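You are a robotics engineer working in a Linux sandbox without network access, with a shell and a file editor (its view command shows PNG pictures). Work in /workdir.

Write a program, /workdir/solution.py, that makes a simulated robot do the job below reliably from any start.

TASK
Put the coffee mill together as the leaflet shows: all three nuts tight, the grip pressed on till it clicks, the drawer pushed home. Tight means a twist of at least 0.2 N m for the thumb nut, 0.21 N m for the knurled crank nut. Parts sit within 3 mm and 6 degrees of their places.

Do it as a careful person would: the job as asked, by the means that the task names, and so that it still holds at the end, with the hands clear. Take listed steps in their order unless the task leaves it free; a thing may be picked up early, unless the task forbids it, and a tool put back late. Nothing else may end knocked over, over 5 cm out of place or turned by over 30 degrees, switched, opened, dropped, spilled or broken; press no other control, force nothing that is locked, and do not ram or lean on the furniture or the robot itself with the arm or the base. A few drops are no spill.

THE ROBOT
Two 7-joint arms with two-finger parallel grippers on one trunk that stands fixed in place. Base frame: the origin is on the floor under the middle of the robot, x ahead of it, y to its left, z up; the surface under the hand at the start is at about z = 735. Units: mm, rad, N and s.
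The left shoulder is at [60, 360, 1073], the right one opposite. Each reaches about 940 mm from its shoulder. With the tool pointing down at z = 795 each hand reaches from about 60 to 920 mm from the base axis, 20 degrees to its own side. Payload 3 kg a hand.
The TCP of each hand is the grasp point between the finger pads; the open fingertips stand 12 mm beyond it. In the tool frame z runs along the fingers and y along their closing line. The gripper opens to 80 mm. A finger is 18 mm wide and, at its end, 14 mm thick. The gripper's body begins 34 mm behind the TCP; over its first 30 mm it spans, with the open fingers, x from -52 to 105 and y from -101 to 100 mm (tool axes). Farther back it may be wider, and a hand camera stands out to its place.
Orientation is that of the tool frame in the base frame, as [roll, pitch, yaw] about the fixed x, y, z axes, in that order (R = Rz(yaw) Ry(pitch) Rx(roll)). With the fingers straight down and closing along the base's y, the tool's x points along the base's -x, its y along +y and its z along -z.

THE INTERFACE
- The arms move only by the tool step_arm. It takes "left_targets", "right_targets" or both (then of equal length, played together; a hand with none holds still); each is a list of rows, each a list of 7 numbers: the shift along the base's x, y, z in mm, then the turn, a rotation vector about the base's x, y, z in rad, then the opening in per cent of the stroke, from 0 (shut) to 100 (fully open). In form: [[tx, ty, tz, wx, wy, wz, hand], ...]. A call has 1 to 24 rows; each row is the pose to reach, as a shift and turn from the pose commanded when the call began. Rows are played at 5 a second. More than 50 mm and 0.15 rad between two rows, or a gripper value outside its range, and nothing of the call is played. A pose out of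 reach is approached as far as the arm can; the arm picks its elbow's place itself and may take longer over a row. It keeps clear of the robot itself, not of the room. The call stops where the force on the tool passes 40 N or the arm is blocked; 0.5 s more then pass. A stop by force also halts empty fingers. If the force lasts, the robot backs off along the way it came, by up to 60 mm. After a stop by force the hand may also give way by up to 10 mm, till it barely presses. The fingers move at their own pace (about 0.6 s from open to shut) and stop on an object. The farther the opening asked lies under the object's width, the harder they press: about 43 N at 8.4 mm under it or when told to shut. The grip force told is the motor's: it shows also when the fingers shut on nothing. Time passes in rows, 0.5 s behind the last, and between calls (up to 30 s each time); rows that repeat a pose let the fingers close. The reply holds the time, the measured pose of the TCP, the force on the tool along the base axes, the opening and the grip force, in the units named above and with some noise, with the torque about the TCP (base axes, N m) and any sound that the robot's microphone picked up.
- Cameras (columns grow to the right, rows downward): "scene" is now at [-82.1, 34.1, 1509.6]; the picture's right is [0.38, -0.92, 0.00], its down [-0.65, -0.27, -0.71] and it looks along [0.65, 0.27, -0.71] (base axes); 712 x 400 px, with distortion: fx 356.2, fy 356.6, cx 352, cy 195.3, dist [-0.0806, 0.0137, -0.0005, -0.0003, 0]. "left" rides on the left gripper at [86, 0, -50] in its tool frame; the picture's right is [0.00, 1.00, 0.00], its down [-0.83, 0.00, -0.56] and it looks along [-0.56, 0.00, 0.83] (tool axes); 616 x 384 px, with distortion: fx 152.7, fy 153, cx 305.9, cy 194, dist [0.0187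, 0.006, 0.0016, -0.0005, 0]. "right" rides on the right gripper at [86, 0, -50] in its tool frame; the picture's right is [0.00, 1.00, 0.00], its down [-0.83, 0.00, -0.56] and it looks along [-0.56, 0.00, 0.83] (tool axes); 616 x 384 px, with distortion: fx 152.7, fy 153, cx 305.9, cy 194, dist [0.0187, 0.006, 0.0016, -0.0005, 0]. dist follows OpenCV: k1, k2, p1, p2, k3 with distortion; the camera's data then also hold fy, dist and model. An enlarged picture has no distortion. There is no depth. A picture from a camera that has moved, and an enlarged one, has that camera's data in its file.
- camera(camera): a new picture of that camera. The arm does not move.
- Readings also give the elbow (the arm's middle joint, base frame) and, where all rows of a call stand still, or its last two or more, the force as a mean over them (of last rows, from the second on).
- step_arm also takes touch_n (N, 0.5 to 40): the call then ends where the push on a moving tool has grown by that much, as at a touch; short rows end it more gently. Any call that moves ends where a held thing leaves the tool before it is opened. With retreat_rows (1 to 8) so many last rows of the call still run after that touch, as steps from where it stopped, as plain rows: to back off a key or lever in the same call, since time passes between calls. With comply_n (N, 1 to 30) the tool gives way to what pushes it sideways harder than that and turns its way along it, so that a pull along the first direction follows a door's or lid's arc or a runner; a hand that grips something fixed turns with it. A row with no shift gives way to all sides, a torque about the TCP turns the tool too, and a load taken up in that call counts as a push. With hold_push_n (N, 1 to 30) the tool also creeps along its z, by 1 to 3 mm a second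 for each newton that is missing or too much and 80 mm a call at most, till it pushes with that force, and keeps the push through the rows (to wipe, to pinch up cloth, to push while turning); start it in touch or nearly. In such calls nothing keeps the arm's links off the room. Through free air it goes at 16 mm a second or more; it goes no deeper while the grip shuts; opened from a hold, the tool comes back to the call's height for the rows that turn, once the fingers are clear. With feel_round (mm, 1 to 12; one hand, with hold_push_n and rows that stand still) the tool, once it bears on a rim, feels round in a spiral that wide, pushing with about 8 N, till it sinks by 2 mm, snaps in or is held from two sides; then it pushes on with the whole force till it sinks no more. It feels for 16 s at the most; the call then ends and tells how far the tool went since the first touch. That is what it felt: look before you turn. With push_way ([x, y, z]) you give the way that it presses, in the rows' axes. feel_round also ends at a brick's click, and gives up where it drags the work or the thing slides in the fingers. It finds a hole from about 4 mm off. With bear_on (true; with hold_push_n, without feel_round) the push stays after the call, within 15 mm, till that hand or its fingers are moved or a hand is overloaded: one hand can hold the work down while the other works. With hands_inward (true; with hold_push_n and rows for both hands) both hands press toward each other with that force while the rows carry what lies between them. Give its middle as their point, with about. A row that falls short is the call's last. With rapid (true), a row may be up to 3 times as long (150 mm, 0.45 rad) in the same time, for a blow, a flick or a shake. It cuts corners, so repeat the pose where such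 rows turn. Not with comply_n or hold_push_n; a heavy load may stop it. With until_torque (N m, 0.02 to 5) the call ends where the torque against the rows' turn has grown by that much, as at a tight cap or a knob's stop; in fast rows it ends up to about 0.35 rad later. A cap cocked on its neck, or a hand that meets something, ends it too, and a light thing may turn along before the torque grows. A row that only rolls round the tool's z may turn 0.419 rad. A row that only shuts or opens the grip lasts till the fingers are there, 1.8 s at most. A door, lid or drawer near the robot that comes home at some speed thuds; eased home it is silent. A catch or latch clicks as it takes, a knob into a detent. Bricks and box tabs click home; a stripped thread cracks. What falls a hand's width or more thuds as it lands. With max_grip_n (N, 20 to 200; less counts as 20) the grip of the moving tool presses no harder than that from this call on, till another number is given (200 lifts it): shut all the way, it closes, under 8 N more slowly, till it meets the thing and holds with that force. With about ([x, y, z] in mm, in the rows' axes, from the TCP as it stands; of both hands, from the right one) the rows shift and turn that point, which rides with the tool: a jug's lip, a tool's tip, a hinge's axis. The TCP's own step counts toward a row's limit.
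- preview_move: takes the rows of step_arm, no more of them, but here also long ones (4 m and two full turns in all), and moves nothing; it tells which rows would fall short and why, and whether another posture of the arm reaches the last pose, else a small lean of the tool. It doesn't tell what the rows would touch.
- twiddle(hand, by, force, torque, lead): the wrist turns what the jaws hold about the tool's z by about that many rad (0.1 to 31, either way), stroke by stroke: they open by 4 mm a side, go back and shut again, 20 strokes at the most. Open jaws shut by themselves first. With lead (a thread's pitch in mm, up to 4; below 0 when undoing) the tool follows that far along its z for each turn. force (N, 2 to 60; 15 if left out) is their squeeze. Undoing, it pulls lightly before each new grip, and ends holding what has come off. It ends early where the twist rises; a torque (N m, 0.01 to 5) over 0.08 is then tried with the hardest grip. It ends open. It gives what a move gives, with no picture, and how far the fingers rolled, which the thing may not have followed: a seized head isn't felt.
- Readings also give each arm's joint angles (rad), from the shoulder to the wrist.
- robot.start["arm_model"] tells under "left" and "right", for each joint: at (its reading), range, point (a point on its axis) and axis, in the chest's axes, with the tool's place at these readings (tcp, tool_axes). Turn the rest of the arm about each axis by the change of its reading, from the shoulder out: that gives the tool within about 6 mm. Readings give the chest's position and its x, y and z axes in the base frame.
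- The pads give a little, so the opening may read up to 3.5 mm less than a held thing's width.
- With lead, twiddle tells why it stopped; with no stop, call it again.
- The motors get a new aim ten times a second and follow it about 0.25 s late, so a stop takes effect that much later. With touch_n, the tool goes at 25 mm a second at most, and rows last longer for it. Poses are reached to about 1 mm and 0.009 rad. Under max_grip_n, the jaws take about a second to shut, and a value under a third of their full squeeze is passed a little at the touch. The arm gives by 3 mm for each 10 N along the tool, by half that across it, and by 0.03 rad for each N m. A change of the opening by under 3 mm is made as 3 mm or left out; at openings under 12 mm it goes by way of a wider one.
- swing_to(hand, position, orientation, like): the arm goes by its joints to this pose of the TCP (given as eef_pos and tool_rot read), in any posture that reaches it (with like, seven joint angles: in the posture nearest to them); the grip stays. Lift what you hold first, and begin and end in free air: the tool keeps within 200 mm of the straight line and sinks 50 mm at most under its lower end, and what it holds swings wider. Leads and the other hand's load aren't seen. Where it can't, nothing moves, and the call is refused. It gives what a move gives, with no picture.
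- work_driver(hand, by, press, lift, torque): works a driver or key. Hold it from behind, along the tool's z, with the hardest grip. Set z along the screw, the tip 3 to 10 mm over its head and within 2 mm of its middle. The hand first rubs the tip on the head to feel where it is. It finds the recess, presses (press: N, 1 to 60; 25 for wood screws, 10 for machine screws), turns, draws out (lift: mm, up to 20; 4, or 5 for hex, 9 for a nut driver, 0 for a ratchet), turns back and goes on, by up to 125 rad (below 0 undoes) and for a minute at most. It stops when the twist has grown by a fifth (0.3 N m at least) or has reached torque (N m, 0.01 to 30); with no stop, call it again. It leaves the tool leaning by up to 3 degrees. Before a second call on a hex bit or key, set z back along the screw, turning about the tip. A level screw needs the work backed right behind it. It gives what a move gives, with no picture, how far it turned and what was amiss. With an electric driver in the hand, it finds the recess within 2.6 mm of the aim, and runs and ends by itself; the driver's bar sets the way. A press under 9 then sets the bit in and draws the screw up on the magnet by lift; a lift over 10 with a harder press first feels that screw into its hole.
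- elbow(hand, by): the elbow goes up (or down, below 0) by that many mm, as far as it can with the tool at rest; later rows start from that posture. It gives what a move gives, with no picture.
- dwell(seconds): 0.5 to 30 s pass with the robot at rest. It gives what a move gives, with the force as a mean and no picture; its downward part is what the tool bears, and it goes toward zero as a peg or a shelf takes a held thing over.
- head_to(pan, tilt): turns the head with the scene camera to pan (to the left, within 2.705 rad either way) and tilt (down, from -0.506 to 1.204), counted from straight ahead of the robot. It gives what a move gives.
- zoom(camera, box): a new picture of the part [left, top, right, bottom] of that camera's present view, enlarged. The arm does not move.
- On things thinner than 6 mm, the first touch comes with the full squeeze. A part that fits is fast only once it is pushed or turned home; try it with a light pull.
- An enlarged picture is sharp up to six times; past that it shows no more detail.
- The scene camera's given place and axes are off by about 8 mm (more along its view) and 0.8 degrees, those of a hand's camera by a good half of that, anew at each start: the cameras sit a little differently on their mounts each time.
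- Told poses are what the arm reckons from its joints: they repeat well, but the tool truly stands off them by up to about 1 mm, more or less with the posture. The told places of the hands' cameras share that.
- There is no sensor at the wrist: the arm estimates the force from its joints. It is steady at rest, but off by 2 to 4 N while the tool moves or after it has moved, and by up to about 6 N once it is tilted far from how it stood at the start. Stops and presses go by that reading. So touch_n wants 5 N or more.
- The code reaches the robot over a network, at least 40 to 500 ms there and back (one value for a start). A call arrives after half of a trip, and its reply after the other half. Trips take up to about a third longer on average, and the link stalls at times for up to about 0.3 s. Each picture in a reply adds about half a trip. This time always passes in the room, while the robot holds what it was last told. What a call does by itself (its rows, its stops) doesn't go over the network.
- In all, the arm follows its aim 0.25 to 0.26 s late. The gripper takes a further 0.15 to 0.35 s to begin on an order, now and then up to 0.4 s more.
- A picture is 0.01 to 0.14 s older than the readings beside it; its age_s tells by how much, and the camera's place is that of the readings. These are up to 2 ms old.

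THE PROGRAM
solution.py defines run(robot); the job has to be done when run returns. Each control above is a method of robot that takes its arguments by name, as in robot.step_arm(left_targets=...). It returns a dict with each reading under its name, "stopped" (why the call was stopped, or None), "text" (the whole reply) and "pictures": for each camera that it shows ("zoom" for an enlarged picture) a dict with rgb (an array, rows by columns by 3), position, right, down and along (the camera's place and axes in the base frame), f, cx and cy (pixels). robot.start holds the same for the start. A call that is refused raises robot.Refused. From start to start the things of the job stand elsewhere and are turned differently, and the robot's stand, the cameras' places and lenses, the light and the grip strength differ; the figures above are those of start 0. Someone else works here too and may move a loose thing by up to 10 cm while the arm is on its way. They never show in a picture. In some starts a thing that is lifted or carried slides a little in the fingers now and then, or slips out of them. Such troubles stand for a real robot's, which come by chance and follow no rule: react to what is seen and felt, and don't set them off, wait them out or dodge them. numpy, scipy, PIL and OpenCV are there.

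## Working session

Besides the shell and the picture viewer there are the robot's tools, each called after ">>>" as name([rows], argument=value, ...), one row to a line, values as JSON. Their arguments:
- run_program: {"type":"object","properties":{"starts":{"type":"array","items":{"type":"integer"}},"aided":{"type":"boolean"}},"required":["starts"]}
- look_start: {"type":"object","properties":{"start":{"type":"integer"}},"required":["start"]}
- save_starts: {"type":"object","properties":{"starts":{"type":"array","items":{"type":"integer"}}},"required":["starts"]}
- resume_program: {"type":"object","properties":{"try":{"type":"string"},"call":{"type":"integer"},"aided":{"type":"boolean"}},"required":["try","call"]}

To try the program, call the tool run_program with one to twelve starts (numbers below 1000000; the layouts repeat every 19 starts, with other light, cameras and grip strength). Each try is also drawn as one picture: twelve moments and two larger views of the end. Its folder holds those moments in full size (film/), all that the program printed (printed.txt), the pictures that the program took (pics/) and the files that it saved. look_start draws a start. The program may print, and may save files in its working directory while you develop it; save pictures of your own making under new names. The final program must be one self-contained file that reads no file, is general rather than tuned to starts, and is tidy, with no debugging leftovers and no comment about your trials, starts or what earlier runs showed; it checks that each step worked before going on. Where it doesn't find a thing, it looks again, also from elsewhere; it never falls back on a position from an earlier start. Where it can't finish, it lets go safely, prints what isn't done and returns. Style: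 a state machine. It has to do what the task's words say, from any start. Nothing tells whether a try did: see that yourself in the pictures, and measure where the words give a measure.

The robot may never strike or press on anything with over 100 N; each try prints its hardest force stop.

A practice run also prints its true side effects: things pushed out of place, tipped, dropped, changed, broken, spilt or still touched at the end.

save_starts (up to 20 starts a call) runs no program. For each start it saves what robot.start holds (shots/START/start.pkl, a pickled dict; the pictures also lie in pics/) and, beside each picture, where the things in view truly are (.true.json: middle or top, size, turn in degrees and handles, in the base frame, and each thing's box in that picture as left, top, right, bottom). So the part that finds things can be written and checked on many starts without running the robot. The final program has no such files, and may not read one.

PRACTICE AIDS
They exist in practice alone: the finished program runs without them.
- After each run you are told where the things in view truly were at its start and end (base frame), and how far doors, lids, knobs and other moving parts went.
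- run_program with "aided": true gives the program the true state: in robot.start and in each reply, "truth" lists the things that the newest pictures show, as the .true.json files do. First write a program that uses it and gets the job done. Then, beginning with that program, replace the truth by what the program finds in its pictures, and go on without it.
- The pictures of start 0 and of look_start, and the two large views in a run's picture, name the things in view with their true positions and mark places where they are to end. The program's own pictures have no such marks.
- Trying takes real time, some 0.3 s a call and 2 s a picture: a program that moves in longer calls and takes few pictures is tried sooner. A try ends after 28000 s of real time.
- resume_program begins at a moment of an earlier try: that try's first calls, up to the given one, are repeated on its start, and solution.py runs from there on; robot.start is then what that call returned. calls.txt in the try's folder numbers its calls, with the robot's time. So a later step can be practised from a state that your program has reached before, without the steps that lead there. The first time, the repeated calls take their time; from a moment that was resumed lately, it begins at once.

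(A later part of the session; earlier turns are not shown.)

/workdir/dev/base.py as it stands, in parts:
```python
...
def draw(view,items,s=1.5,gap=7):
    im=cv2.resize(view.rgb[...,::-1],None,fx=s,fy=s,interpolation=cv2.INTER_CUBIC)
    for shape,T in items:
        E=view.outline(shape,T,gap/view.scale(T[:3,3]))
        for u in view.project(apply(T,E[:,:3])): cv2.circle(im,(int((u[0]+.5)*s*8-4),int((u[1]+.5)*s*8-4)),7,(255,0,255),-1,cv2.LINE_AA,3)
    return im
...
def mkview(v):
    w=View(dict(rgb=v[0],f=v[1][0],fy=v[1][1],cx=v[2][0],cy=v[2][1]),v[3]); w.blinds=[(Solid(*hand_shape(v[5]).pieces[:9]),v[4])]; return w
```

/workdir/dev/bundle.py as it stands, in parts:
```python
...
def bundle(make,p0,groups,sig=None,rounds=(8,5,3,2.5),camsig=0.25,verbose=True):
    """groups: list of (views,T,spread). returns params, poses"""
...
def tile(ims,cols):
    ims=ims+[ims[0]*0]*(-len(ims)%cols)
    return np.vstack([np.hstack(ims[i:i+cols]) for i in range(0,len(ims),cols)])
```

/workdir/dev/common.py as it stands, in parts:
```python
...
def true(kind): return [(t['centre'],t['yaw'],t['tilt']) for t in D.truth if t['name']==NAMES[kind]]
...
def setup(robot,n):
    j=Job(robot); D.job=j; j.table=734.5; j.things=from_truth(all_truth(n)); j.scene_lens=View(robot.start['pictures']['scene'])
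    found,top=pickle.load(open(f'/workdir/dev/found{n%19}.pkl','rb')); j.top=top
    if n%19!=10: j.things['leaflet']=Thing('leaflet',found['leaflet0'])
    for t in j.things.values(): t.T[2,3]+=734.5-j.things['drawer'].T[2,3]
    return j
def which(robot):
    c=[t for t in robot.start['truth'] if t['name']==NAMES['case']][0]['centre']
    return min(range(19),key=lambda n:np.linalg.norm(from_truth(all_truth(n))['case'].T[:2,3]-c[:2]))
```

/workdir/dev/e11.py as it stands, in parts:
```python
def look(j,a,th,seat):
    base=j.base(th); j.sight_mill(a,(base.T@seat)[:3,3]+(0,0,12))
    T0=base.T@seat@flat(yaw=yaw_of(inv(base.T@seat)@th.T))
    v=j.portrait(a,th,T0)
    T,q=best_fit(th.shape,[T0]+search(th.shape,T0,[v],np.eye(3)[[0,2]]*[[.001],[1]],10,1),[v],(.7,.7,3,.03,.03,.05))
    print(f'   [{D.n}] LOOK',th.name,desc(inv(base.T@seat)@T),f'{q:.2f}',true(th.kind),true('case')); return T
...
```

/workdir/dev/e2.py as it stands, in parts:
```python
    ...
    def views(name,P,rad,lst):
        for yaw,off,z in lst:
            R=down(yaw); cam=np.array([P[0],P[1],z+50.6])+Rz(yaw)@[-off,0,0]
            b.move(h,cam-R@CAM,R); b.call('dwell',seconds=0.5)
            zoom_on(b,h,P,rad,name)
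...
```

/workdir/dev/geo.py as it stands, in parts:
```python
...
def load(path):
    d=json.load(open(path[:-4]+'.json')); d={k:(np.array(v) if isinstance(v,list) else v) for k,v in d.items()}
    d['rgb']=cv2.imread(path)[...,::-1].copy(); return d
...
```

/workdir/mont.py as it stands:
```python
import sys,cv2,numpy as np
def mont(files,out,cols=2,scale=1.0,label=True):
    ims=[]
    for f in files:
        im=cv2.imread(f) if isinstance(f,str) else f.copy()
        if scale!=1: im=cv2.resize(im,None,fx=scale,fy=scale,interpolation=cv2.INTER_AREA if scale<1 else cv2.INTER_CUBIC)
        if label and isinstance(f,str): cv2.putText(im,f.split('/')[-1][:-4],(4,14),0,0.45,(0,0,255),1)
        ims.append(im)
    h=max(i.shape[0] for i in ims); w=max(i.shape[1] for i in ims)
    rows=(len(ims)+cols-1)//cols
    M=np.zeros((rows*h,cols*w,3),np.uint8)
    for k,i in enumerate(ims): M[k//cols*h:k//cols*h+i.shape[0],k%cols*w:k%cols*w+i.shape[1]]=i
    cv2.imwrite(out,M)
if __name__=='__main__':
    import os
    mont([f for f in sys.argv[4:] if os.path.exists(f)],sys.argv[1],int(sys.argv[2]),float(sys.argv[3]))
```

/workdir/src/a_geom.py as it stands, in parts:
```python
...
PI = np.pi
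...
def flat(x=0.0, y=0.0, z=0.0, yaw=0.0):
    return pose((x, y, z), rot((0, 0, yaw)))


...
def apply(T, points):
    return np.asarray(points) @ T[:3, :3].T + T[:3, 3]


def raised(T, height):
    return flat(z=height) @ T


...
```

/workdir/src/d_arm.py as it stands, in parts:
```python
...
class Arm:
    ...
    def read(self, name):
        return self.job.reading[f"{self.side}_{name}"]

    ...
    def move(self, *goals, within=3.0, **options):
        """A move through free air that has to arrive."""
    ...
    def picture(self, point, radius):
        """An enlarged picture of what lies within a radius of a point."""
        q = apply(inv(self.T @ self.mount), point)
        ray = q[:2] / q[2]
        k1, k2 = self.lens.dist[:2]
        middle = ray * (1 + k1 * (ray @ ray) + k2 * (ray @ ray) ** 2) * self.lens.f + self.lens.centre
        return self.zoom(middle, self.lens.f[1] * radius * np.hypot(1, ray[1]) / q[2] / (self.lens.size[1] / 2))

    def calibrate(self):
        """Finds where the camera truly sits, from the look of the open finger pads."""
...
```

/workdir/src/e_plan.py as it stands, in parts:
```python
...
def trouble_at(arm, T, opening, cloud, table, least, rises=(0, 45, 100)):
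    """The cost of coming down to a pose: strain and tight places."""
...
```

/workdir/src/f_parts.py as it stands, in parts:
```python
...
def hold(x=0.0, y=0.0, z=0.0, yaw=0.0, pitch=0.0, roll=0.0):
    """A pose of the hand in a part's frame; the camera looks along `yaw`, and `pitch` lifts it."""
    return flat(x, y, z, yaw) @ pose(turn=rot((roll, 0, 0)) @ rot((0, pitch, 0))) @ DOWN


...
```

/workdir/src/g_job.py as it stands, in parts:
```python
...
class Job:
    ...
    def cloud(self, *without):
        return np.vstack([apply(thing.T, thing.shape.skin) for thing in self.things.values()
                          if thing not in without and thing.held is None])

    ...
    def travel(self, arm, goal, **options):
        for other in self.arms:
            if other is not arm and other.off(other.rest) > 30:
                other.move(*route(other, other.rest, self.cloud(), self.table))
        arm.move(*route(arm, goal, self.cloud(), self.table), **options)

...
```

```bash
cd /workdir && cat dev/common.py dev/e11.py dev/base.py dev/bundle.py dev/t_drawer.py mk.sh log.sh
```

```text
import pickle, os, time
np.set_printoptions(precision=2,suppress=True,linewidth=200)
def desc(T):
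    return f'{T[:3,3].round(2)} yaw {np.degrees(yaw_of(T)):.2f} tilt {np.degrees(rotvec((flat(yaw=-yaw_of(T))@T)[:3,:3])[:2]).round(2)}'
NAMES=dict(case='coffee mill case',ring='ring burr',spindle='burr spindle',hopper='brass mill hopper',bridge='bearing bridge',crank='mill crank',drawer='wooden mill drawer',thumb='thumb nut',knurled='knurled crank nut',grip='crank grip',block='spindle block')
class D: n=0; job=None; truth=None; pics=True; fits=[]
def overlay(view,items,name,s=1.0):
    im=cv2.resize(view.rgb[...,::-1],None,fx=s,fy=s,interpolation=cv2.INTER_CUBIC)
    for shape,T in items:
        E=view.outline(shape,T,7/view.scale(T[:3,3]))
        for u in view.project(apply(T,E[:,:3])): cv2.circle(im,(int((u[0]+.5)*s*8-4),int((u[1]+.5)*s*8-4)),6,(255,0,255),-1,cv2.LINE_AA,3)
    cv2.imwrite(f'o{D.n:03d}_{name}.jpg',im,[1,92])
_refine=refine
def refine(shape,T,views,spread,pivot=None,**k):
    T2,q=_refine(shape,T,views,spread,pivot,**k)
    kind=next((k for k,s in SHAPES.items() if s is shape),'x')
    print(f'   [{D.n}] fit {kind} {desc(T2)} share {q:.2f} | moved {desc(inv(T)@T2)}')
    if D.pics: overlay(views[-1],[(shape,T2)],kind)
    v=views[-1]; pickle.dump((kind,v.rgb,v.f,v.centre,v.T,T2,D.job.reading),open(f'f{D.n:03d}_{kind}.pkl','wb'))
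    return T2,q
_call=Job.call
def call(s,name,**k):
    D.n+=1; D.job=s
    r=_call(s,name,**k)
    if r.get('truth'): D.truth=r['truth']
    if name not in('zoom','camera'):
        extra=[l for l in r['text'].split('\n') if not l.startswith(('t:','left_','right_','chest','head ','left joints','right joints','stops so far'))]
        if extra or r['stopped']: print("   !",D.n,name,str(extra or r["stopped"]).replace("the force on the tool changed by as much as was asked; the commanded pose now lies on the row's line, as far along as the tool got","TOUCH")[:260])
    return r
Job.call=call
def show(a,tag=''):
    print(f'[{D.n}]',tag,'t',a.job.reading['t'],desc(a.T@DOWN),'F',a.force,'M',a.read('wrist_torque'),'w',a.width,a.read('grip_force'))
def true(kind): return [(t['centre'],t['yaw'],t['tilt']) for t in D.truth if t['name']==NAMES[kind]]
def from_truth(things):
    out={}
    for kind,name in NAMES.items():
        for i,t in enumerate([t for t in things if t['name']==name]):
            T=flat(*t['centre'][:2],t['foot_top_z'][0]-.5+8*(kind=='spindle'),np.radians(t['yaw']))@flat(-39.7*(kind=='crank'),-31.3*(kind=='drawer'))
            nm=kind+(str(i+1) if kind=='thumb' else ''); out[nm]=Thing(nm,T)
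    out['block']=Thing('block',raised(out['spindle'].T,-14))
    return out
def all_truth(n):
    import json
    best={}
    for c in('scene','left','right'):
        ts=json.load(open(f'/workdir/shots/{n%19}/pics/000_{c}.true.json'))['things']
        for t in ts: best[(t['name'],tuple(t['centre']))]=t
    return list(best.values())
def scene(j,P,rad,name):
    v=j.scene_lens; P=np.array(P,float); uv=v.project(P); h=max(30,rad*v.scale(P))
    uv=np.clip(uv,[h*1.78+1,h+1],[711-h*1.78,399-h])
    r=j.call('zoom',camera='scene',box=[float(x) for x in(uv[0]-h*1.78,uv[1]-h,uv[0]+h*1.78,uv[1]+h)])
    cv2.imwrite(f'o{D.n:03d}_{name}.jpg',r['pictures']['zoom']['rgb'][...,::-1])
def checkpoint(j,tag):
    r=j.robot; j.robot=None
    rd=j.reading; j.reading={k:v for k,v in rd.items() if k!='pictures'}
    st=dict(j.__dict__); arms=[{k:v for k,v in a.__dict__.items() if k not in('job','lens')} for a in j.arms]
    things={k:{a:b for a,b in t.__dict__.items() if a not in('shape','handling')} for k,t in j.things.items()}
    names={id(t):k for k,t in j.things.items()}
    for a in arms: a['load']=names.get(id(a['load']))
    rest={k:v for k,v in st.items() if k not in('arms','things','robot','reading','scene_lens')}
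    rest={k:(('arm',v.side) if isinstance(v,Arm) else ('thing',names[id(v)]) if isinstance(v,Thing) else v) for k,v in rest.items()}
    pickle.dump((D.n,arms,things,rest),open(f'ck{D.n:03d}.pkl','wb')); j.robot=r; j.reading=rd
    print(f'=== checkpoint {D.n} {tag}')
def restore(robot,path,start):
    st=pickle.load(open(f'/workdir/shots/{start}/start.pkl','rb'))
    now=dict(robot.start); robot.start.update({k:st[k] for k in('pictures','arm_model')})
    j=Job(robot); j.scene_lens=View(st['pictures']['scene']); D.job=j
    D.n,arms,things,rest=pickle.load(open('/workdir/runs/'+path,'rb'))
    for k,d in things.items(): j.things[k]=Thing(k,d['T']); j.things[k].__dict__.update(d)
    for a,d in zip(j.arms,arms): a.__dict__.update(d); a.load=j.things.get(d['load'])
    for k,v in rest.items():
        if isinstance(v,tuple) and len(v)==2 and isinstance(v[0],str) and v[0] in('arm','thing'): v=j.things[v[1]] if v[0]=='thing' else j.arms[v[1]=='right']
        setattr(j,k,v)
    return j
def say(r): print('   TEXT',[l for l in r['text'].split('\n') if not l.startswith(('t:','left_','right_','chest','head ','left joints','right joints','stops so far'))],{k:v for k,v in r.items() if not k.startswith(('left_','right_','chest','head','text','truth','pictures'))})

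def note(tag,T): print(f'   [{D.n}] {tag}',desc(T))
def setup(robot,n):
    j=Job(robot); D.job=j; j.table=734.5; j.things=from_truth(all_truth(n)); j.scene_lens=View(robot.start['pictures']['scene'])
    found,top=pickle.load(open(f'/workdir/dev/found{n%19}.pkl','rb')); j.top=top
    if n%19!=10: j.things['leaflet']=Thing('leaflet',found['leaflet0'])
    for t in j.things.values(): t.T[2,3]+=734.5-j.things['drawer'].T[2,3]
    return j
def which(robot):
    c=[t for t in robot.start['truth'] if t['name']==NAMES['case']][0]['centre']
    return min(range(19),key=lambda n:np.linalg.norm(from_truth(all_truth(n))['case'].T[:2,3]-c[:2]))
def look(j,a,th,seat):
    base=j.base(th); j.sight_mill(a,(base.T@seat)[:3,3]+(0,0,12))
    T0=base.T@seat@flat(yaw=yaw_of(inv(base.T@seat)@th.T))
    v=j.portrait(a,th,T0)
    T,q=best_fit(th.shape,[T0]+search(th.shape,T0,[v],np.eye(3)[[0,2]]*[[.001],[1]],10,1),[v],(.7,.7,3,.03,.03,.05))
    print(f'   [{D.n}] LOOK',th.name,desc(inv(base.T@seat)@T),f'{q:.2f}',true(th.kind),true('case')); return T
def step(j,name):
    th=j.things[name]
    while True:
        p=j.make_plan(th); a=p.arm; print('>>>',name,f'{p.cost:.1f}',a.side,p.direct,'grasp',desc(p.grasp.T@DOWN),'t',j.reading['t'])
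        j.pick(a,th,p.grasp); show(a,'picked')
        if p.direct: break
        j.set_down(a,p.goal)
    base=j.base(th); seat=p.goal
    if name=='drawer':
        j.slide_in(a,seat); show(a,'slid'); j.release(a,20); a.move(raised(a.T,45),pace=10)
        P=j.pushing_pose(a,base.T@seat); a.opening=0
        j.travel(a,base.T@seat@flat(y=-DRAWER_HELD-20)@P); checkpoint(j,'push')
        for k in range(2):
            j.sight_mill(a,apply(base.T@seat,(0,0,35)))
            a.go(base.T@seat@flat(y=3)@P,pace=4,touch_n=8+10*k); show(a,'pushed'); note('tip',inv(base.T@seat)@a.T@inv(P))
            a.move(base.T@seat@flat(y=-25)@P,pace=10)
            j.sight_mill(a,apply(base.T@seat,(0,0,35)))
            v=j.view(a,th,apply(base.T@seat,(0,-10,20)),45)
            T,q=best_fit(th.shape,search(th.shape,base.T@seat,[v],(base.T[:3,:2]*[.001,1]).T,40,1),[v],(.5,3,.5,.01,.01,.01))
            print('DRAWER',desc(inv(base.T@seat)@T),q,true('drawer'),true('case'))
        a.move(raised(a.T,200)); return
    j.lower(a,seat); show(a,'lowered')
    if th.kind in('thumb','knurled'):
        checkpoint(j,name+' lowered')
        th.T=a.T@th.held; th.held=a.load=None
        for k in range(6):
            r=j.call('twiddle',hand=a.side,by=12.6,force=15,torque=0.3,lead=1.0); say(r); show(a,'twiddled'); a.opening=a.width
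            look(j,a,th,seat); print('   crank',true('crank'),true('spindle'))
            if r['stopped'] or r['fingers rolled']<12: break
    elif name=='grip':
        checkpoint(j,name+' lowered')
        for F in(8,16,28):
            r=j.call('step_arm',**{a.side+'_targets':a.rows([a.T]*6,a.T)},hold_push_n=F,push_way=[0,0,-1]); say(r); show(a,'pressed'); note('grip',inv(base.T@seat)@a.T@th.held)
        j.release(a)
    else: j.release(a)
    a.move(raised(a.T,max(30,j.table+(185 if name in('ring','spindle') else 0)-a.T[2,3])),pace=15)
    th.T=look(j,a,th,seat); th.on_mill=th.done=True
    if name=='spindle': th.T=th.T@flat(yaw=-round(yaw_of(inv(base.T)@th.T)/(PI/2))*PI/2)
    checkpoint(j,name+' done')
def run(robot):
    j=setup(robot,which(robot))
    for a in j.arms: print('cal',a.calibrate())
    try:
        for name in STEPS: step(j,name)
    except Trouble as e:
        print('TROUBLE',e); [show(a) for a in j.arms]; scene(j,j.things['case'].T[:3,3],300,'trouble')
import sys,os
src=''.join(open(f'/workdir/src/{n}').read() for n in sorted(os.listdir('/workdir/src')) if n.endswith('.py'))
exec(compile(src,'src','exec'))
_r=refine
exec(compile(open('/workdir/dev/common.py').read(),'common','exec'))
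refine=_r
def draw(view,items,s=1.5,gap=7):
    im=cv2.resize(view.rgb[...,::-1],None,fx=s,fy=s,interpolation=cv2.INTER_CUBIC)
    for shape,T in items:
        E=view.outline(shape,T,gap/view.scale(T[:3,3]))
        for u in view.project(apply(T,E[:,:3])): cv2.circle(im,(int((u[0]+.5)*s*8-4),int((u[1]+.5)*s*8-4)),7,(255,0,255),-1,cv2.LINE_AA,3)
    return im
class Fake: pass
def fake_job(n):
    r=Fake(); r.start=pickle.load(open(f'/workdir/shots/{n}/start.pkl','rb')); j=Job(r); j.things=from_truth(all_truth(n)); j.table=734.5
    return j
def loadfit(p):
    kind,rgb,f,c,cam,T,rd=pickle.load(open(p,'rb'))
    v=View(dict(rgb=rgb,f=f[0],fy=f[1],cx=c[0],cy=c[1]),cam)
    hs=[(pose(rd[s+'_eef_pos'],Rotation.from_euler('xyz',rd[s+'_tool_rot']).as_matrix()),rd[s+'_grip_width']) for s in('left','right')]
    H,w=min(hs,key=lambda h:np.linalg.norm(h[0][:3,3]-cam[:3,3])); v.blinds=[(Solid(*hand_shape(w).pieces[:9]),H)]; v.hand=H; v.w=w
    return kind,v,T
def mkview(v):
    w=View(dict(rgb=v[0],f=v[1][0],fy=v[1][1],cx=v[2][0],cy=v[2][1]),v[3]); w.blinds=[(Solid(*hand_shape(v[5]).pieces[:9]),v[4])]; return w
exec(open('/workdir/dev/base.py').read())
from scipy.spatial import cKDTree
from scipy.optimize import least_squares
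def bundle(make,p0,groups,sig=None,rounds=(8,5,3,2.5),camsig=0.25,verbose=True):
    """groups: list of (views,T,spread). returns params, poses"""
    names=list(p0); p=np.array([p0[k] for k in names],float); pstart=p.copy()
    sig=np.array([(sig or {}).get(k,2.0) for k in names])
    Ts=[g[1] for g in groups]; X=[np.zeros(6) for g in groups]
    for reach in rounds:
      for it in range(2):
        S=make(dict(zip(names,p))); Ss=[make(dict(zip(names,p+0.05*np.eye(len(p))[i]))) for i in range(len(p))]
        n=len(p)+6*len(groups); H=np.zeros((n,n)); g=np.zeros(n); shares=[]
        for gi,(views,T0,spread) in enumerate(groups):
            T=T0@nudge(X[gi])
            for v in views:
                gap=max(.5,4/v.scale(T[:3,3])); E=v.outline(S,T,gap)
                px,nm=v.across(carry(T,E)); off,con=v.seek(px,nm,reach)
                J=np.zeros((len(E),n)); eye=apply(inv(T),v.T[:3,3])
                for i,S2 in enumerate(Ss):
                    E2=S2.edges(eye,gap/2); k=cKDTree(np.c_[E2[:,:3],abs(E2[:,3:])*.5]).query(np.c_[E[:,:3],abs(E[:,3:])*.5])[1]
                    p2,n2=v.across(carry(T,E2[k])); d=p2-px
                    E1=S.edges(eye,gap/2) if i==0 else E1
                    if i==0:
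                        k1=cKDTree(np.c_[E1[:,:3],abs(E1[:,3:])*.5]).query(np.c_[E[:,:3],abs(E[:,3:])*.5])[1]; p1,n1=v.across(carry(T,E1[k1])); base=((p1-px)*unit(nm+n1*np.sign((n1*nm).sum(1))[:,None])).sum(1)
                    J[:,i]=np.clip(((d*unit(nm+n2*np.sign((n2*nm).sum(1))[:,None])).sum(1)-base)/.05,-2*v.scale(T[:3,3]),2*v.scale(T[:3,3]))
                for i,d in enumerate(np.diag([1e-2]*3+[1e-4]*3)):
                    J[:,len(p)+6*gi+i]=((v.project(apply(T0@nudge(X[gi]+d),E[:,:3]))-px)*nm).sum(1)/d.sum()
                w=con/(con+8)/(1+(off/max(.8,reach/2.5))**2)**2/4
                H+=J.T@(J*w[:,None]); g+=J.T@(w*off); shares.append(((abs(off)<1.2)&(con>4)).mean())
        pr=np.r_[sig,np.concatenate([np.array(g_[2],float) for g_ in groups])]**-2
        cur=np.r_[p-pstart,np.concatenate(X)]
        d=np.linalg.solve(H+np.diag(pr),g-pr*cur); p=p+d[:len(p)]
        X=[x+d[len(p)+6*i:len(p)+6*i+6] for i,x in enumerate(X)]
    sd=np.sqrt(np.diag(np.linalg.inv(H+np.diag(pr))))
    if verbose: print(' '.join(f'{k}={x:.2f}({s:.2f})' for k,x,s in zip(names,p,sd)),'\nshares',np.round(shares,2))
    return dict(zip(names,p)),[g[1]@nudge(x) for g,x in zip(groups,X)]
def tile(ims,cols):
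    ims=ims+[ims[0]*0]*(-len(ims)%cols)
    return np.vstack([np.hstack(ims[i:i+cols]) for i in range(0,len(ims),cols)])
exec(open('/workdir/dev/bundle.py').read())
def make(p):
    return Solid(Box(p['x'], (0, p['y']), (0, p['z'])), Box(p['fx'], (-p['fy'], 0), (p['f0'], p['fz'])),
                 Turned([(p['nr'], p['fy']), (p['nr'], p['k0']), (p['kr'], p['k1']), (p['kr'], p['k2']), (8, 28.6)], pose((0, 0, p['kz']), rot((PI / 2, 0, 0)))),
                 holes=[Box(p['ix'], (p['i0'], p['i1']), (p['iz'], p['z']))])
p0=dict(x=28.3,y=91.2,z=37.5,fx=33.4,fy=8.6,f0=0,fz=38,nr=5,k0=15.8,kr=9.5,k1=19.8,k2=27.1,kz=20.3,ix=25.1,i0=3.2,i1=88,iz=3.5)
G=[]
for run in('2','12'):
    out=[o for o in pickle.load(open(f'runs/021_start{run}/views.pkl','rb')) if o[0]=='drawer']
    vs=[mkview(v) for n,T,v in out]; T=out[0][1]
    T,q=best_fit(make(p0),search(make(p0),T,vs,XY,5,1),vs,ON_TABLE); print(desc(T),q)
    G.append((vs,T,(2,2,.5,.003,.003,.02)))
p,Ts=bundle(make,p0,G,sig={},rounds=(8,5,3,2.5))
print([desc(T) for T in Ts])
ims=[draw(v,[(make(p),T)],s=1.3,gap=9) for g,T in zip(G,Ts) for v in g[0]]
cv2.imwrite('/tmp/a.png',tile(ims,2))
#!/bin/bash
cd /workdir; cat src/*.py dev/common.py $1 > solution.py; python3 -m py_compile solution.py
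#!/bin/bash
cd /workdir; d=$(ls -d runs/* | tail -1); [ -n "$2" ] && d=$(ls -d runs/$2*); echo $d; grep -vE "${1:-XXXX}" $d/printed.txt | sed 's/ | moved.*//; s/the commanded pose is now the measured one//' | cut -c1-200
```

```bash
cd /workdir && ls runs/ | tail -40; ls runs/022_start4/f*knurled* runs/022_start*/f*crank*; grep -n "knurled\|crank" runs/022_start4/printed.txt | tail -40 | cut -c1-220; ls runs/005* | head -50
```

```text
010_start2
011_start2
012_start2
013_start2
014_start2
015_start2
016_start2
017_start2
018_start0
018_start1
018_start17
018_start2
018_start3
019_start0
019_start1
019_start10
019_start11
019_start2
019_start3
019_start4
019_start5
019_start6
019_start7
019_start8
019_start9
020_start12
020_start13
020_start14
020_start15
020_start16
020_start17
020_start18
021_start12
021_start2
022_start1
022_start12
022_start17
022_start2
022_start3
022_start4
runs/022_start1/f167_crank.pkl
runs/022_start1/f169_crank.pkl
runs/022_start1/f172_crank.pkl
runs/022_start1/f174_crank.pkl
runs/022_start1/f176_crank.pkl
runs/022_start2/f161_crank.pkl
runs/022_start2/f163_crank.pkl
runs/022_start2/f166_crank.pkl
runs/022_start2/f168_crank.pkl
runs/022_start4/f151_crank.pkl
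runs/022_start4/f153_crank.pkl
runs/022_start4/f156_crank.pkl
runs/022_start4/f158_crank.pkl
runs/022_start4/f161_crank.pkl
runs/022_start4/f169_crank.pkl
runs/022_start4/f173_crank.pkl
runs/022_start4/f175_knurled.pkl
103:   crank [([709.0, 45.0, 748.0], 163.0, 0)] [([670.0, 388.0, 852.0], -156.0, 0)]
111:   crank [([709.0, 45.0, 748.0], 163.0, 0)] [([670.0, 388.0, 852.0], -156.0, 0)]
119:   crank [([709.0, 45.0, 748.0], 163.0, 0)] [([669.0, 388.0, 852.0], -156.0, 0)]
127:   crank [([709.0, 45.0, 748.0], 163.0, 0)] [([669.0, 388.0, 852.0], -156.0, 0)]
158:   crank [([709.0, 45.0, 748.0], 163.0, 0)] [([670.0, 388.0, 852.0], -156.0, 0)]
166:   crank [([709.0, 45.0, 748.0], 163.0, 0)] [([670.0, 388.0, 852.0], -156.0, 0)]
174:   crank [([709.0, 45.0, 748.0], 163.0, 0)] [([670.0, 388.0, 852.0], -156.0, 0)]
180:>>> crank 3.4 left True grasp [ 0.   0.  14.5] yaw 180.00 tilt [0. 0.] t 511.4
181:   [151] fit crank [746.79  33.45 734.47] yaw 163.11 tilt [ 0. -0.] share 0.68 | moved [ 0.18 -0.01 -0.03] yaw 0.11 tilt [ 0. -0.]
182:   [153] fit crank [747.88  33.34 734.31] yaw 163.13 tilt [ 0.   -0.01] share 0.72 | moved [-0.12  0.08 -0.17] yaw 0.02 tilt [-0.   -0.01]
183:   [153] fit crank [747.98  33.25 734.16] yaw 163.12 tilt [0.01 0.  ] share 0.68 | moved [-0.12  0.06 -0.15] yaw -0.01 tilt [0.   0.01]
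184:   [156] fit crank [747.35  33.57 734.16] yaw 163.06 tilt [0.   0.26] share 0.69 | moved [ 0.69 -0.13 -0.  ] yaw -0.07 tilt [-0.    0.26]
185:   [156] fit crank [748.81  33.19 733.77] yaw 162.77 tilt [-0.18  2.85] share 0.88 | moved [-1.51 -0.07 -0.39] yaw -0.29 tilt [-0.18  2.59]
186:   [158] fit crank [748.99  33.26 763.25] yaw 162.75 tilt [-0.24  2.92] share 0.87 | moved [-0.09  0.01 -0.02] yaw -0.02 tilt [-0.05  0.07]
188:   [161] fit crank [673.37 389.91 922.5 ] yaw 25.98 tilt [ 0.17 -2.3 ] share 0.79 | moved [3.94 0.18 2.41] yaw 0.32 tilt [ 0.34 -4.81]
199:   [169] fit crank [672.92 390.71 892.65] yaw 25.02 tilt [-0.27  2.63] share 0.83 | moved [-0.11  0.08  0.25] yaw -0.00 tilt [-0.1   0.23]
206:   [173] fit crank [672.71 390.54 891.71] yaw 25.35 tilt [-0.4  -1.24] share 0.52 | moved [-0.23  0.25 -0.65] yaw 0.04 tilt [-0.48 -1.28]
207:   [173] fit crank [672.66 390.68 891.79] yaw 25.09 tilt [-0.43 -1.13] share 0.49 | moved [-0.21  0.4   0.45] yaw -0.22 tilt [-0.51 -1.16]
208:   [173] LOOK crank [-0.2   0.28 -0.65] yaw -6.27 tilt [-0.48 -1.28] 0.52 [([708.0, 406.0, 902.0], 25.0, 4)] [([670.0, 388.0, 808.0], 26.0, 0)]
209:=== checkpoint 173 crank done
210:>>> knurled 1.5 left True grasp [ 0.  0. 16.] yaw 30.00 tilt [0. 0.] t 551.5
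211:   [175] fit knurled [550.27 147.97 734.67] yaw -94.11 tilt [ 0. -0.] share 0.44 | moved [ 0.08 -0.72  0.17] yaw -0.11 tilt [ 0. -0.]
212:TROUBLE the knurled is not in its place
calls.txt
film
film.png
log.pkl
pics
printed.txt
solution.py
v00_hopper.png
v01_hopper.png
v02_hopper.png
v03_bridge.png
v04_bridge.png
v05_f80.png
v06_f80.png
v07_f24.png
v08_f24.png
v09_f0.png
v10_f0.png
v11_ring.png
v12_ring.png
v13_spindle.png
v14_spindle.png
v15_spindle.png
v16_spindle.png
v17_spindle.png
v18_spindle.png
v19_drawer.png
v20_drawer.png
v21_drawer.png
v22_drawer.png
v23_crank.png
v24_crank.png
v25_crank.png
v26_thumb.png
v27_thumb.png
v28_knurl.png
v29_knurl.png
v30_grip.png
v31_grip.png
v32_case.png
v33_case.png
v34_case.png
v35_case.png
v36_case.png
v37_case.png
```

```bash
cd /workdir && python3 - <<'E'
import json
t=json.load(open('shots/0/pics/000_scene.true.json'))
for x in t['things']: print(x)
print({k:v for k,v in t.items() if k!='things'})
E
```

```text
{'name': 'coffee mill case', 'centre': [547.0, 468.0, 808.0], 'size': [160.0, 132.0, 147.0], 'yaw': 179.0, 'tilt': 0, 'foot_top_z': [735.0, 882.0], 'box': [264, 156, 329, 230]}
{'name': 'ring burr', 'centre': [541.0, 595.0, 748.0], 'size': [56.0, 41.0, 27.0], 'yaw': 174.0, 'tilt': 0, 'foot_top_z': [735.0, 762.0], 'box': [253, 186, 268, 203]}
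{'name': 'burr spindle', 'centre': [636.0, 631.0, 804.0], 'size': [27.0, 27.0, 126.0], 'yaw': -102.0, 'tilt': 0, 'foot_top_z': [741.0, 867.0], 'box': [261, 154, 271, 175]}
{'name': 'brass mill hopper', 'centre': [619.0, 771.0, 757.0], 'size': [88.0, 88.0, 45.0], 'yaw': 122.0, 'tilt': 0, 'foot_top_z': [735.0, 780.0], 'box': [213, 149, 240, 174]}
{'name': 'bearing bridge', 'centre': [416.0, 692.0, 740.0], 'size': [142.0, 22.0, 10.0], 'yaw': -78.0, 'tilt': 0, 'foot_top_z': [735.0, 745.0], 'box': [188, 208, 235, 222]}
{'name': 'mill crank', 'centre': [684.0, 20.0, 748.0], 'size': [103.0, 22.0, 27.0], 'yaw': -81.0, 'tilt': 0, 'foot_top_z': [735.0, 762.0], 'box': [438, 207, 474, 219]}
{'name': 'wooden mill drawer', 'centre': [700.0, 383.0, 754.0], 'size': [67.0, 120.0, 39.0], 'yaw': -179.0, 'tilt': 0, 'foot_top_z': [735.0, 774.0], 'box': [326, 163, 365, 191]}
{'name': 'thumb nut', 'centre': [536.0, 314.0, 742.0], 'size': [27.0, 26.0, 15.0], 'yaw': 99.0, 'tilt': 0, 'foot_top_z': [735.0, 750.0], 'box': [339, 217, 348, 226]}
{'name': 'thumb nut', 'centre': [506.0, 114.0, 742.0], 'size': [27.0, 26.0, 15.0], 'yaw': -45.0, 'tilt': 0, 'foot_top_z': [735.0, 750.0], 'box': [404, 244, 414, 255]}
{'name': 'knurled crank nut', 'centre': [610.0, 280.0, 745.0], 'size': [30.0, 29.0, 20.0], 'yaw': -130.0, 'tilt': 0, 'foot_top_z': [735.0, 755.0], 'box': [359, 202, 370, 211]}
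{'name': 'crank grip', 'centre': [571.0, 121.0, 752.0], 'size': [31.0, 31.0, 34.0], 'yaw': 9.0, 'tilt': 0, 'foot_top_z': [735.0, 769.0], 'box': [408, 222, 419, 236]}
{'name': 'spindle block', 'centre': [636.0, 631.0, 742.0], 'size': [70.0, 70.0, 14.0], 'yaw': -102.0, 'tilt': 0, 'foot_top_z': [735.0, 749.0], 'box': [252, 163, 283, 185]}
{'name': 'table up button', 'centre': [345.0, 40.0, 692.0], 'handles': [[342.0, 40.0, 692.0]], 'moves': 'slides', 'axis': [1.0, 0.0, 0.0], 'now': -0.0, 'shut_open': [0.0, 2.0], 'box': [411, 316, 426, 327]}
{'name': 'table down button', 'centre': [345.0, -3.0, 692.0], 'handles': [[342.0, -3.0, 692.0]], 'moves': 'slides', 'axis': [1.0, 0.0, 0.0], 'now': -0.0, 'shut_open': [0.0, 2.0], 'box': [428, 322, 444, 333]}
{'name': 'sit-stand table top', 'centre': [696.0, 445.0, 688.0], 'moves': 'slides', 'axis': [0.0, 0.0, 1.0], 'now': -0.0, 'shut_open': [0.0, 400.0], 'box': [108, 114, 526, 344]}
{'time_s': 0.0}
```

```bash
cd /workdir && cat dev/e10.py; python3 mont.py /tmp/a.png 3 1 runs/005_start*/v2[3-9]*.png runs/005_start*/v3[01]*.png
```

```text
def setup(robot,n):
    j=Job(robot); D.job=j; j.table=734.5; j.things=from_truth(all_truth(n)); j.scene_lens=View(robot.start['pictures']['scene'])
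    found,top=pickle.load(open(f'/workdir/dev/found{n%19}.pkl','rb')); j.things['leaflet']=Thing('leaflet',found['leaflet0']); j.top=top
    return j
def which(robot):
    c=[t for t in robot.start['truth'] if t['name']==NAMES['case']][0]['centre']
    return min(range(19),key=lambda n:np.linalg.norm(from_truth(all_truth(n))['case'].T[:2,3]-c[:2]))
def run(robot):
    j=setup(robot,which(robot)); a,b=j.arms
    b.move(raised(b.T,max(0,1085-b.T[2,3])),flat(400,-400,1100)@DOWN)
    print('cal',a.calibrate())
    out=[]
    for name,look,rad,far,zs in(('case',(0,-50,45),60,130,(45,110)),('drawer',(0,25,20),55,110,(70,))):
        th=j.things[name]
        for ang in(0,-.6,.6,-1.4,1.4):
            for z in zs:
                T=th.T@flat(yaw=ang)@hold(y=-far,z=z,yaw=PI/2)
                c=trouble_at(a,T,80,j.cloud(),j.table,12)
                print(name,ang,z,c)
                if np.isfinite(c):
                    j.travel(a,T,rest=1)
                    v=a.picture(apply(th.T,look),rad); out.append((name,th.T,(v.rgb,v.f,v.centre,v.T,a.T,a.width)))
    pickle.dump(out,open('views.pkl','wb'))
    a.move(raised(a.T,200))
```

View /tmp/a.png

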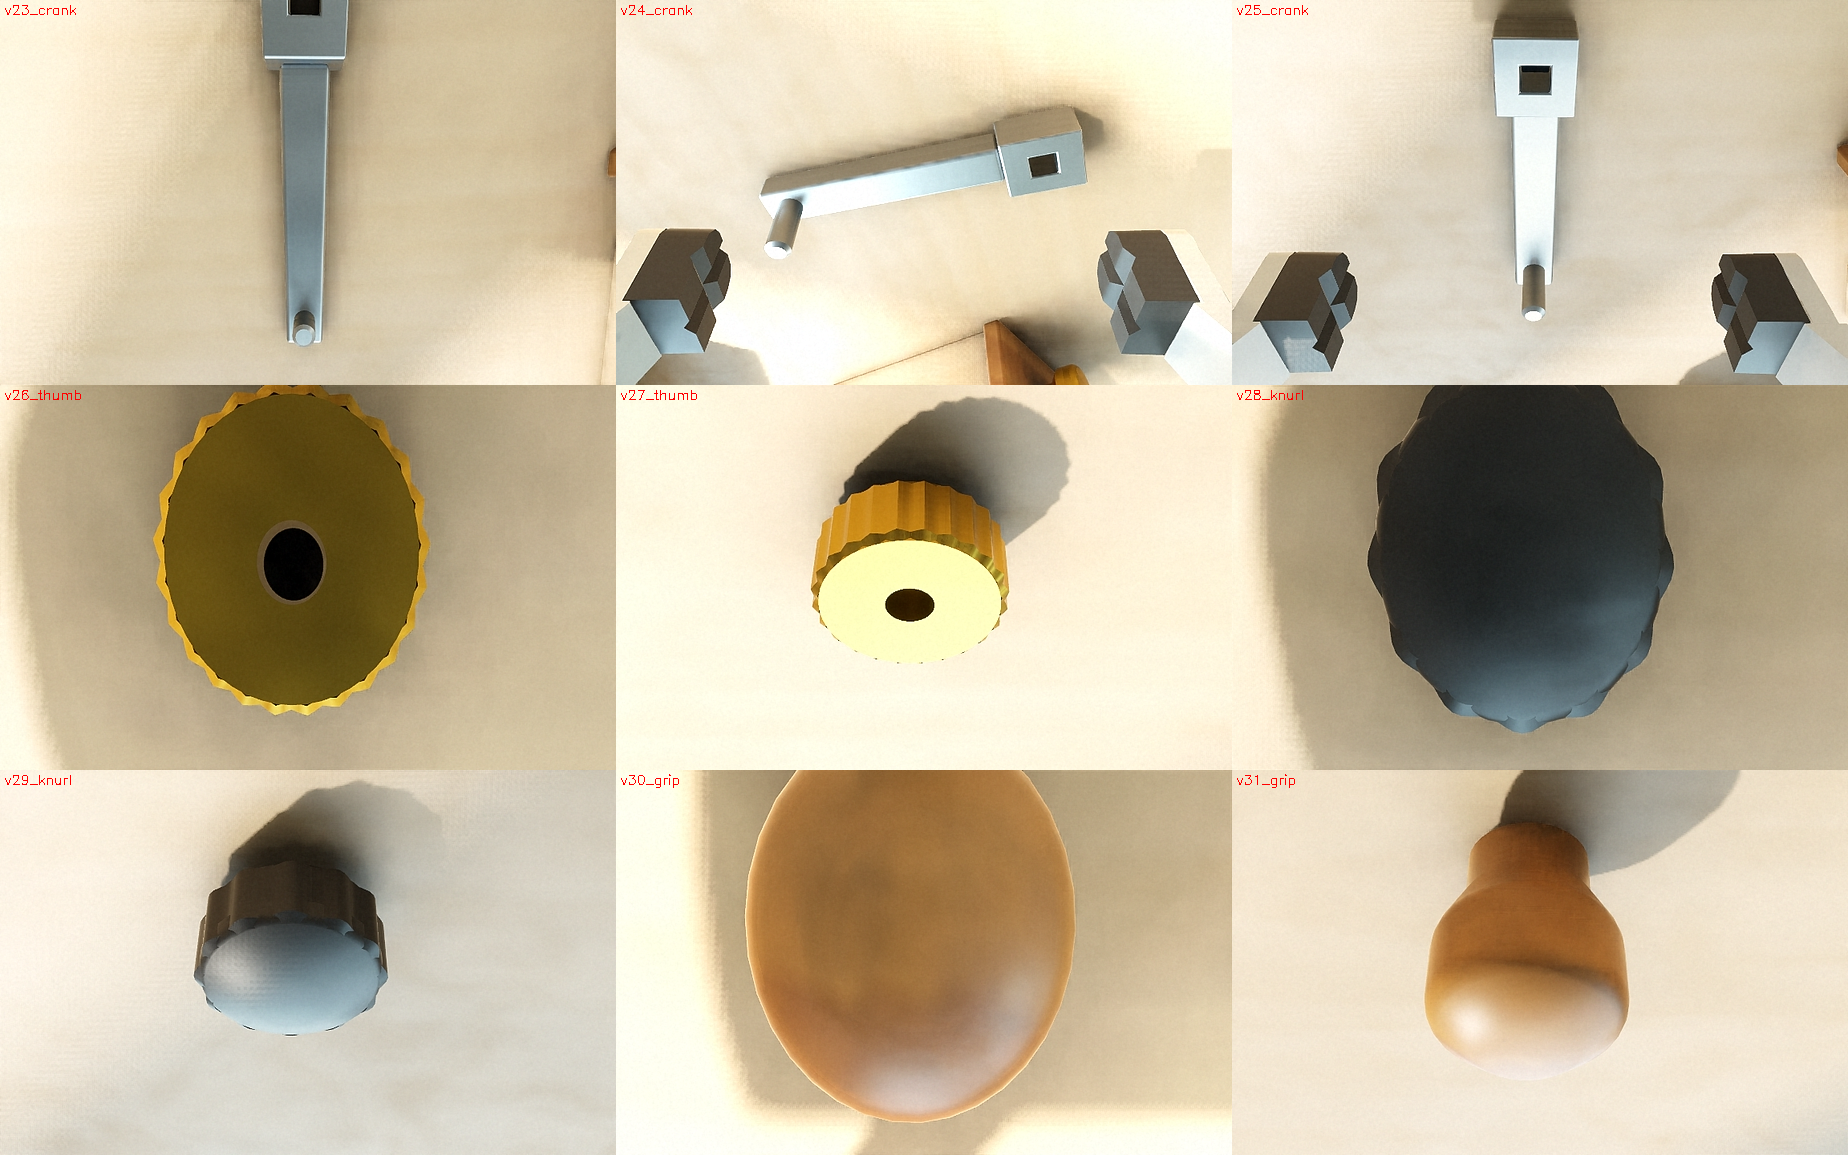

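```bash
cd /workdir && cat > dev/e12.py <<'E'
def run(robot):
    j=setup(robot,which(robot))
    for a in j.arms: print('cal',a.calibrate())
    out=[]
    for name,look,rad,far in(('crank',(40,0,10),45,70),('knurled',(0,0,10),20,40),('grip',(0,0,17),24,40),('thumb1',(0,0,8),19,40)):
        th=j.things[name]; n=0
        for ang in np.array([0,2,4,6,1,3,5,7])*PI/4:
            for z,pitch,f in((25,-.45,far),(45,0,0)):
                T=th.T@flat(*look[:2],0,ang)@hold(x=-f,z=z,pitch=pitch)
                a=min(j.arms,key=lambda a:trouble_at(a,T,80,j.cloud(),j.table,8))
                c=trouble_at(a,T,80,j.cloud(),j.table,8)
                if np.isfinite(c) and n<(8 if name=='crank' else 5):
                    n+=1
                    j.travel(a,T,rest=1)
                    v=a.picture(apply(th.T,look),rad); out.append((name,th.T,(v.rgb,v.f,v.centre,v.T,a.T,a.width)))
    pickle.dump(out,open('views.pkl','wb'))
    a.move(raised(a.T,200))
E
./mk.sh dev/e12.py
```

```text
(no output)
```

>>> run_program(starts=[0,4], aided=true)

```text
start 0: the program ran to its end; ended at 185 s after 84 calls; force stops 0; side effects: none; picture: runs/023_start0/film.png
truly, at the start (base frame, mm): coffee mill case middle [547.0, 468.0, 808.0], turned 179.0 degrees; ring burr middle [541.0, 595.0, 748.0], turned 174.0 degrees; burr spindle middle [636.0, 631.0, 804.0], turned -102.0 degrees; brass mill hopper middle [619.0, 771.0, 757.0], turned 122.0 degrees; bearing bridge middle [416.0, 692.0, 740.0], turned -78.0 degrees; mill crank middle [684.0, 20.0, 748.0], turned -81.0 degrees; wooden mill drawer middle [700.0, 383.0, 754.0], turned -179.0 degrees; thumb nut middle [536.0, 314.0, 742.0], turned 99.0 degrees; thumb nut middle [506.0, 114.0, 742.0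], turned -45.0 degrees; knurled crank nut middle [610.0, 280.0, 745.0], turned -130.0 degrees; crank grip middle [571.0, 121.0, 752.0], turned 9.0 degrees; spindle block middle [636.0, 631.0, 742.0], turned -102.0 degrees; table up button middle [345.0, 40.0, 692.0], slid to -0.0 (shut 0.0, open 2.0); table down button middle [345.0, -3.0, 692.0], slid to -0.0 (shut 0.0, open 2.0); sit-stand table top middle [696.0, 445.0, 688.0], slid to -0.0 (shut 0.0, open 400.0)
truly, at the end (base frame, mm): coffee mill case middle [547.0, 468.0, 808.0], turned 179.0 degrees; ring burr middle [541.0, 595.0, 748.0], turned 174.0 degrees; burr spindle middle [636.0, 631.0, 804.0], turned -102.0 degrees; brass mill hopper middle [619.0, 771.0, 757.0], turned 122.0 degrees; bearing bridge middle [416.0, 692.0, 740.0], turned -78.0 degrees; mill crank middle [684.0, 20.0, 748.0], turned -81.0 degrees; wooden mill drawer middle [700.0, 383.0, 754.0], turned -179.0 degrees; thumb nut middle [536.0, 314.0, 742.0], turned 99.0 degrees; thumb nut middle [506.0, 114.0, 742.0], turned -45.0 degrees; knurled crank nut middle [610.0, 280.0, 745.0], turned -130.0 degrees; crank grip middle [571.0, 121.0, 752.0], turned 9.0 degrees; sit-stand table top middle [696.0, 445.0, 688.0], slid to -0.0 (shut 0.0, open 400.0); spindle block middle [636.0, 631.0, 742.0], turned -102.0 degrees; table up button middle [345.0, 40.0, 692.0], slid to -0.0 (shut 0.0, open 2.0)
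truly, parts that move: table up button slides from 0 (shut) to 2 (open) mm: -0 at the start, -0 to -0 on the way, -0 at the end; table down button slides from 0 (shut) to 2 (open) mm: -0 at the start, -0 to -0 on the way, -0 at the end; sit-stand table top slides from 0 (shut) to 400 (open) mm: -0 at the start, -0 to -0 on the way, -0 at the end
cal True
cal True

start 4: the program crashed; ended at 141 s after 61 calls; force stops 1, the hardest at 92 N; side effects: none; picture: runs/023_start4/film.png
truly, at the start (base frame, mm): coffee mill case middle [671.0, 388.0, 808.0], turned 26.0 degrees; ring burr middle [537.0, 253.0, 748.0], turned 6.0 degrees; burr spindle middle [631.0, 594.0, 804.0], turned -106.0 degrees; brass mill hopper middle [493.0, 560.0, 757.0], turned -102.0 degrees; bearing bridge middle [558.0, 744.0, 740.0], turned 34.0 degrees; mill crank middle [709.0, 45.0, 748.0], turned 163.0 degrees; wooden mill drawer middle [789.0, 208.0, 754.0], turned -87.0 degrees; thumb nut middle [495.0, 426.0, 742.0], turned 124.0 degrees; thumb nut middle [495.0, -91.0, 742.0], turned -87.0 degrees; knurled crank nut middle [550.0, 149.0, 745.0], turned -94.0 degrees; crank grip middle [451.0, 302.0, 752.0], turned -98.0 degrees; table up button middle [395.0, -60.0, 692.0], slid to -0.0 (shut 0.0, open 2.0); table down button middle [395.0, -103.0, 692.0], slid to -0.0 (shut 0.0, open 2.0)
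truly, at the end (base frame, mm): coffee mill case middle [671.0, 388.0, 808.0], turned 26.0 degrees; ring burr middle [537.0, 253.0, 748.0], turned 6.0 degrees; burr spindle middle [631.0, 594.0, 804.0], turned -106.0 degrees; brass mill hopper middle [493.0, 560.0, 757.0], turned -102.0 degrees; bearing bridge middle [558.0, 744.0, 740.0], turned 34.0 degrees; mill crank middle [709.0, 45.0, 748.0], turned 163.0 degrees; wooden mill drawer middle [789.0, 208.0, 754.0], turned -87.0 degrees; thumb nut middle [495.0, 426.0, 742.0], turned 124.0 degrees; thumb nut middle [495.0, -91.0, 742.0], turned -87.0 degrees; knurled crank nut middle [550.0, 149.0, 745.0], turned -94.0 degrees; crank grip middle [451.0, 302.0, 752.0], turned -98.0 degrees
truly, parts that move: table up button slides from 0 (shut) to 2 (open) mm: -0 at the start, -0 to -0 on the way, -0 at the end; table down button slides from 0 (shut) to 2 (open) mm: -0 at the start, -0 to -0 on the way, -0 at the end; sit-stand table top slides from 0 (shut) to 400 (open) mm: -0 at the start, -0 to -0 on the way, -0 at the end
cal True
cal True
   ! 61 step_arm ['right hand out of reach, approached as far as the arm can: row 18 (row 18: the arm would meet the other arm; short by 44.0 mm and 0.035 rad)', 'stopped in row 18 (right hand): the force on the tool passed its limit at 92 N (the readings are from after the st
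Traceback (most recent call last):
  File "solution.py", line 1217, in run
    j.travel(a,T,rest=1)
    ~~~~~~~~^^^^^^^^^^^^
  File "solution.py", line 874, in travel
    arm.move(*route(arm, goal, self.cloud(), self.table), **options)
    ~~~~~~~~^^^^^^^^^^^^^^^^^^^^^^^^^^^^^^^^^^^^^^^^^^^^^^^^^^^^^^^^
  File "solution.py", line 668, in move
    raise Trouble(f"the {self.side} arm did not arrive ({stop or 'it fell short'})")
<run_path>.Trouble: the right arm did not arrive (stopped in row 18 (right hand): the force on the tool passed its limit at 92 N (the readings are from after the stop) (hand on the other arm); the commanded pose is now the measured one)
```

View /workdir/runs/023_start4/film.png

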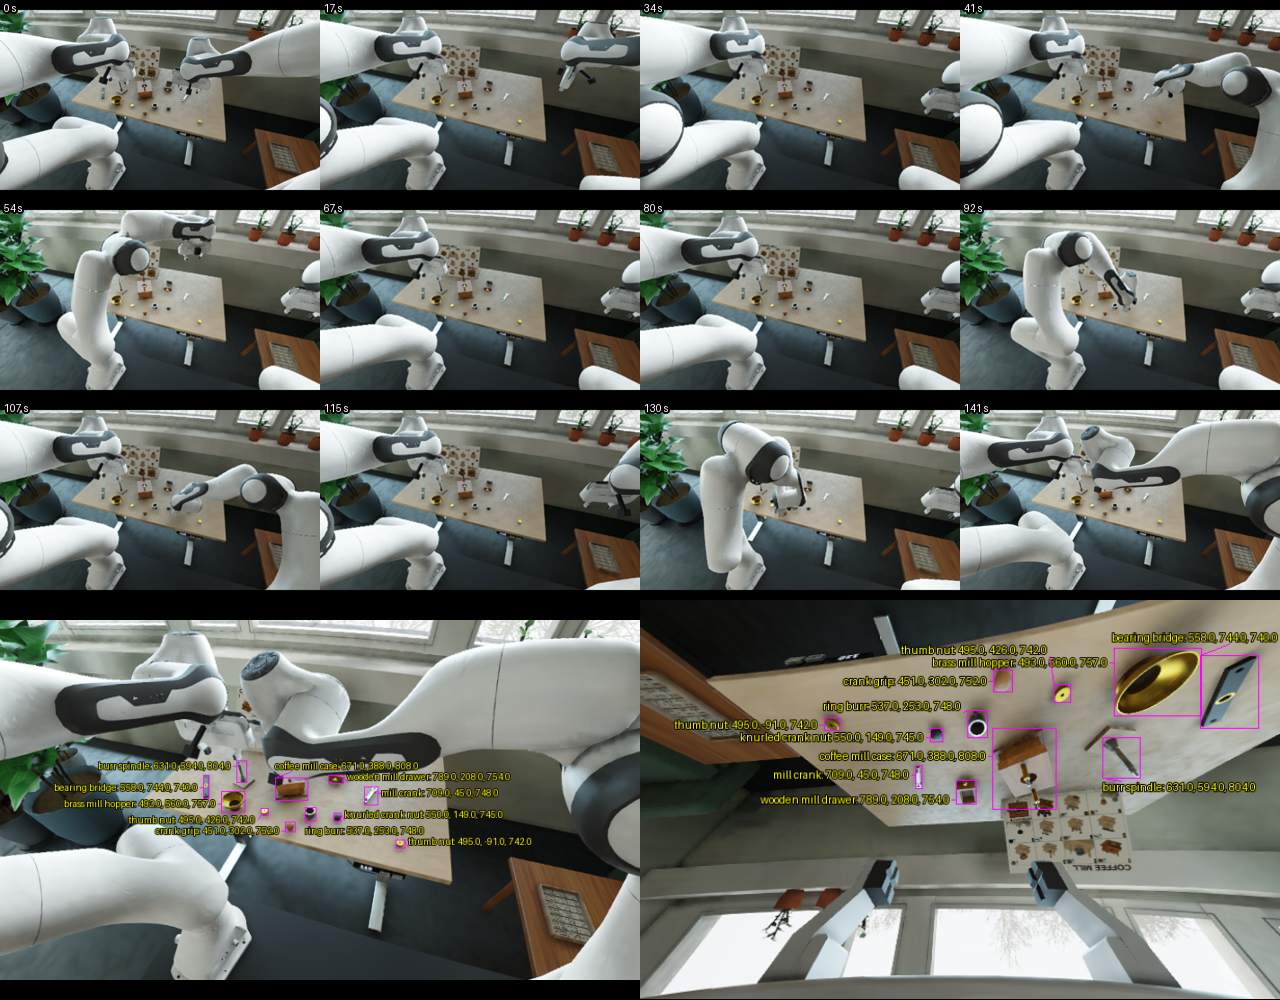

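```bash
cd /workdir && cat > /tmp/v.py <<'E'
exec(open('/workdir/dev/bundle.py').read())
out=pickle.load(open('runs/023_start0/views.pkl','rb'))
print([o[0] for o in out])
ims=[draw(mkview(v),[],s=.8) for n,T,v in out]
cv2.imwrite('/tmp/a.png',tile(ims[:12],4)); cv2.imwrite('/tmp/b.png',tile(ims[12:],4))
E
python3 /tmp/v.py
```

```text
['crank', 'crank', 'crank', 'crank', 'crank', 'crank', 'crank', 'crank', 'knurled', 'knurled', 'knurled', 'knurled', 'knurled', 'grip', 'grip', 'grip', 'grip', 'grip', 'thumb1', 'thumb1', 'thumb1']
```

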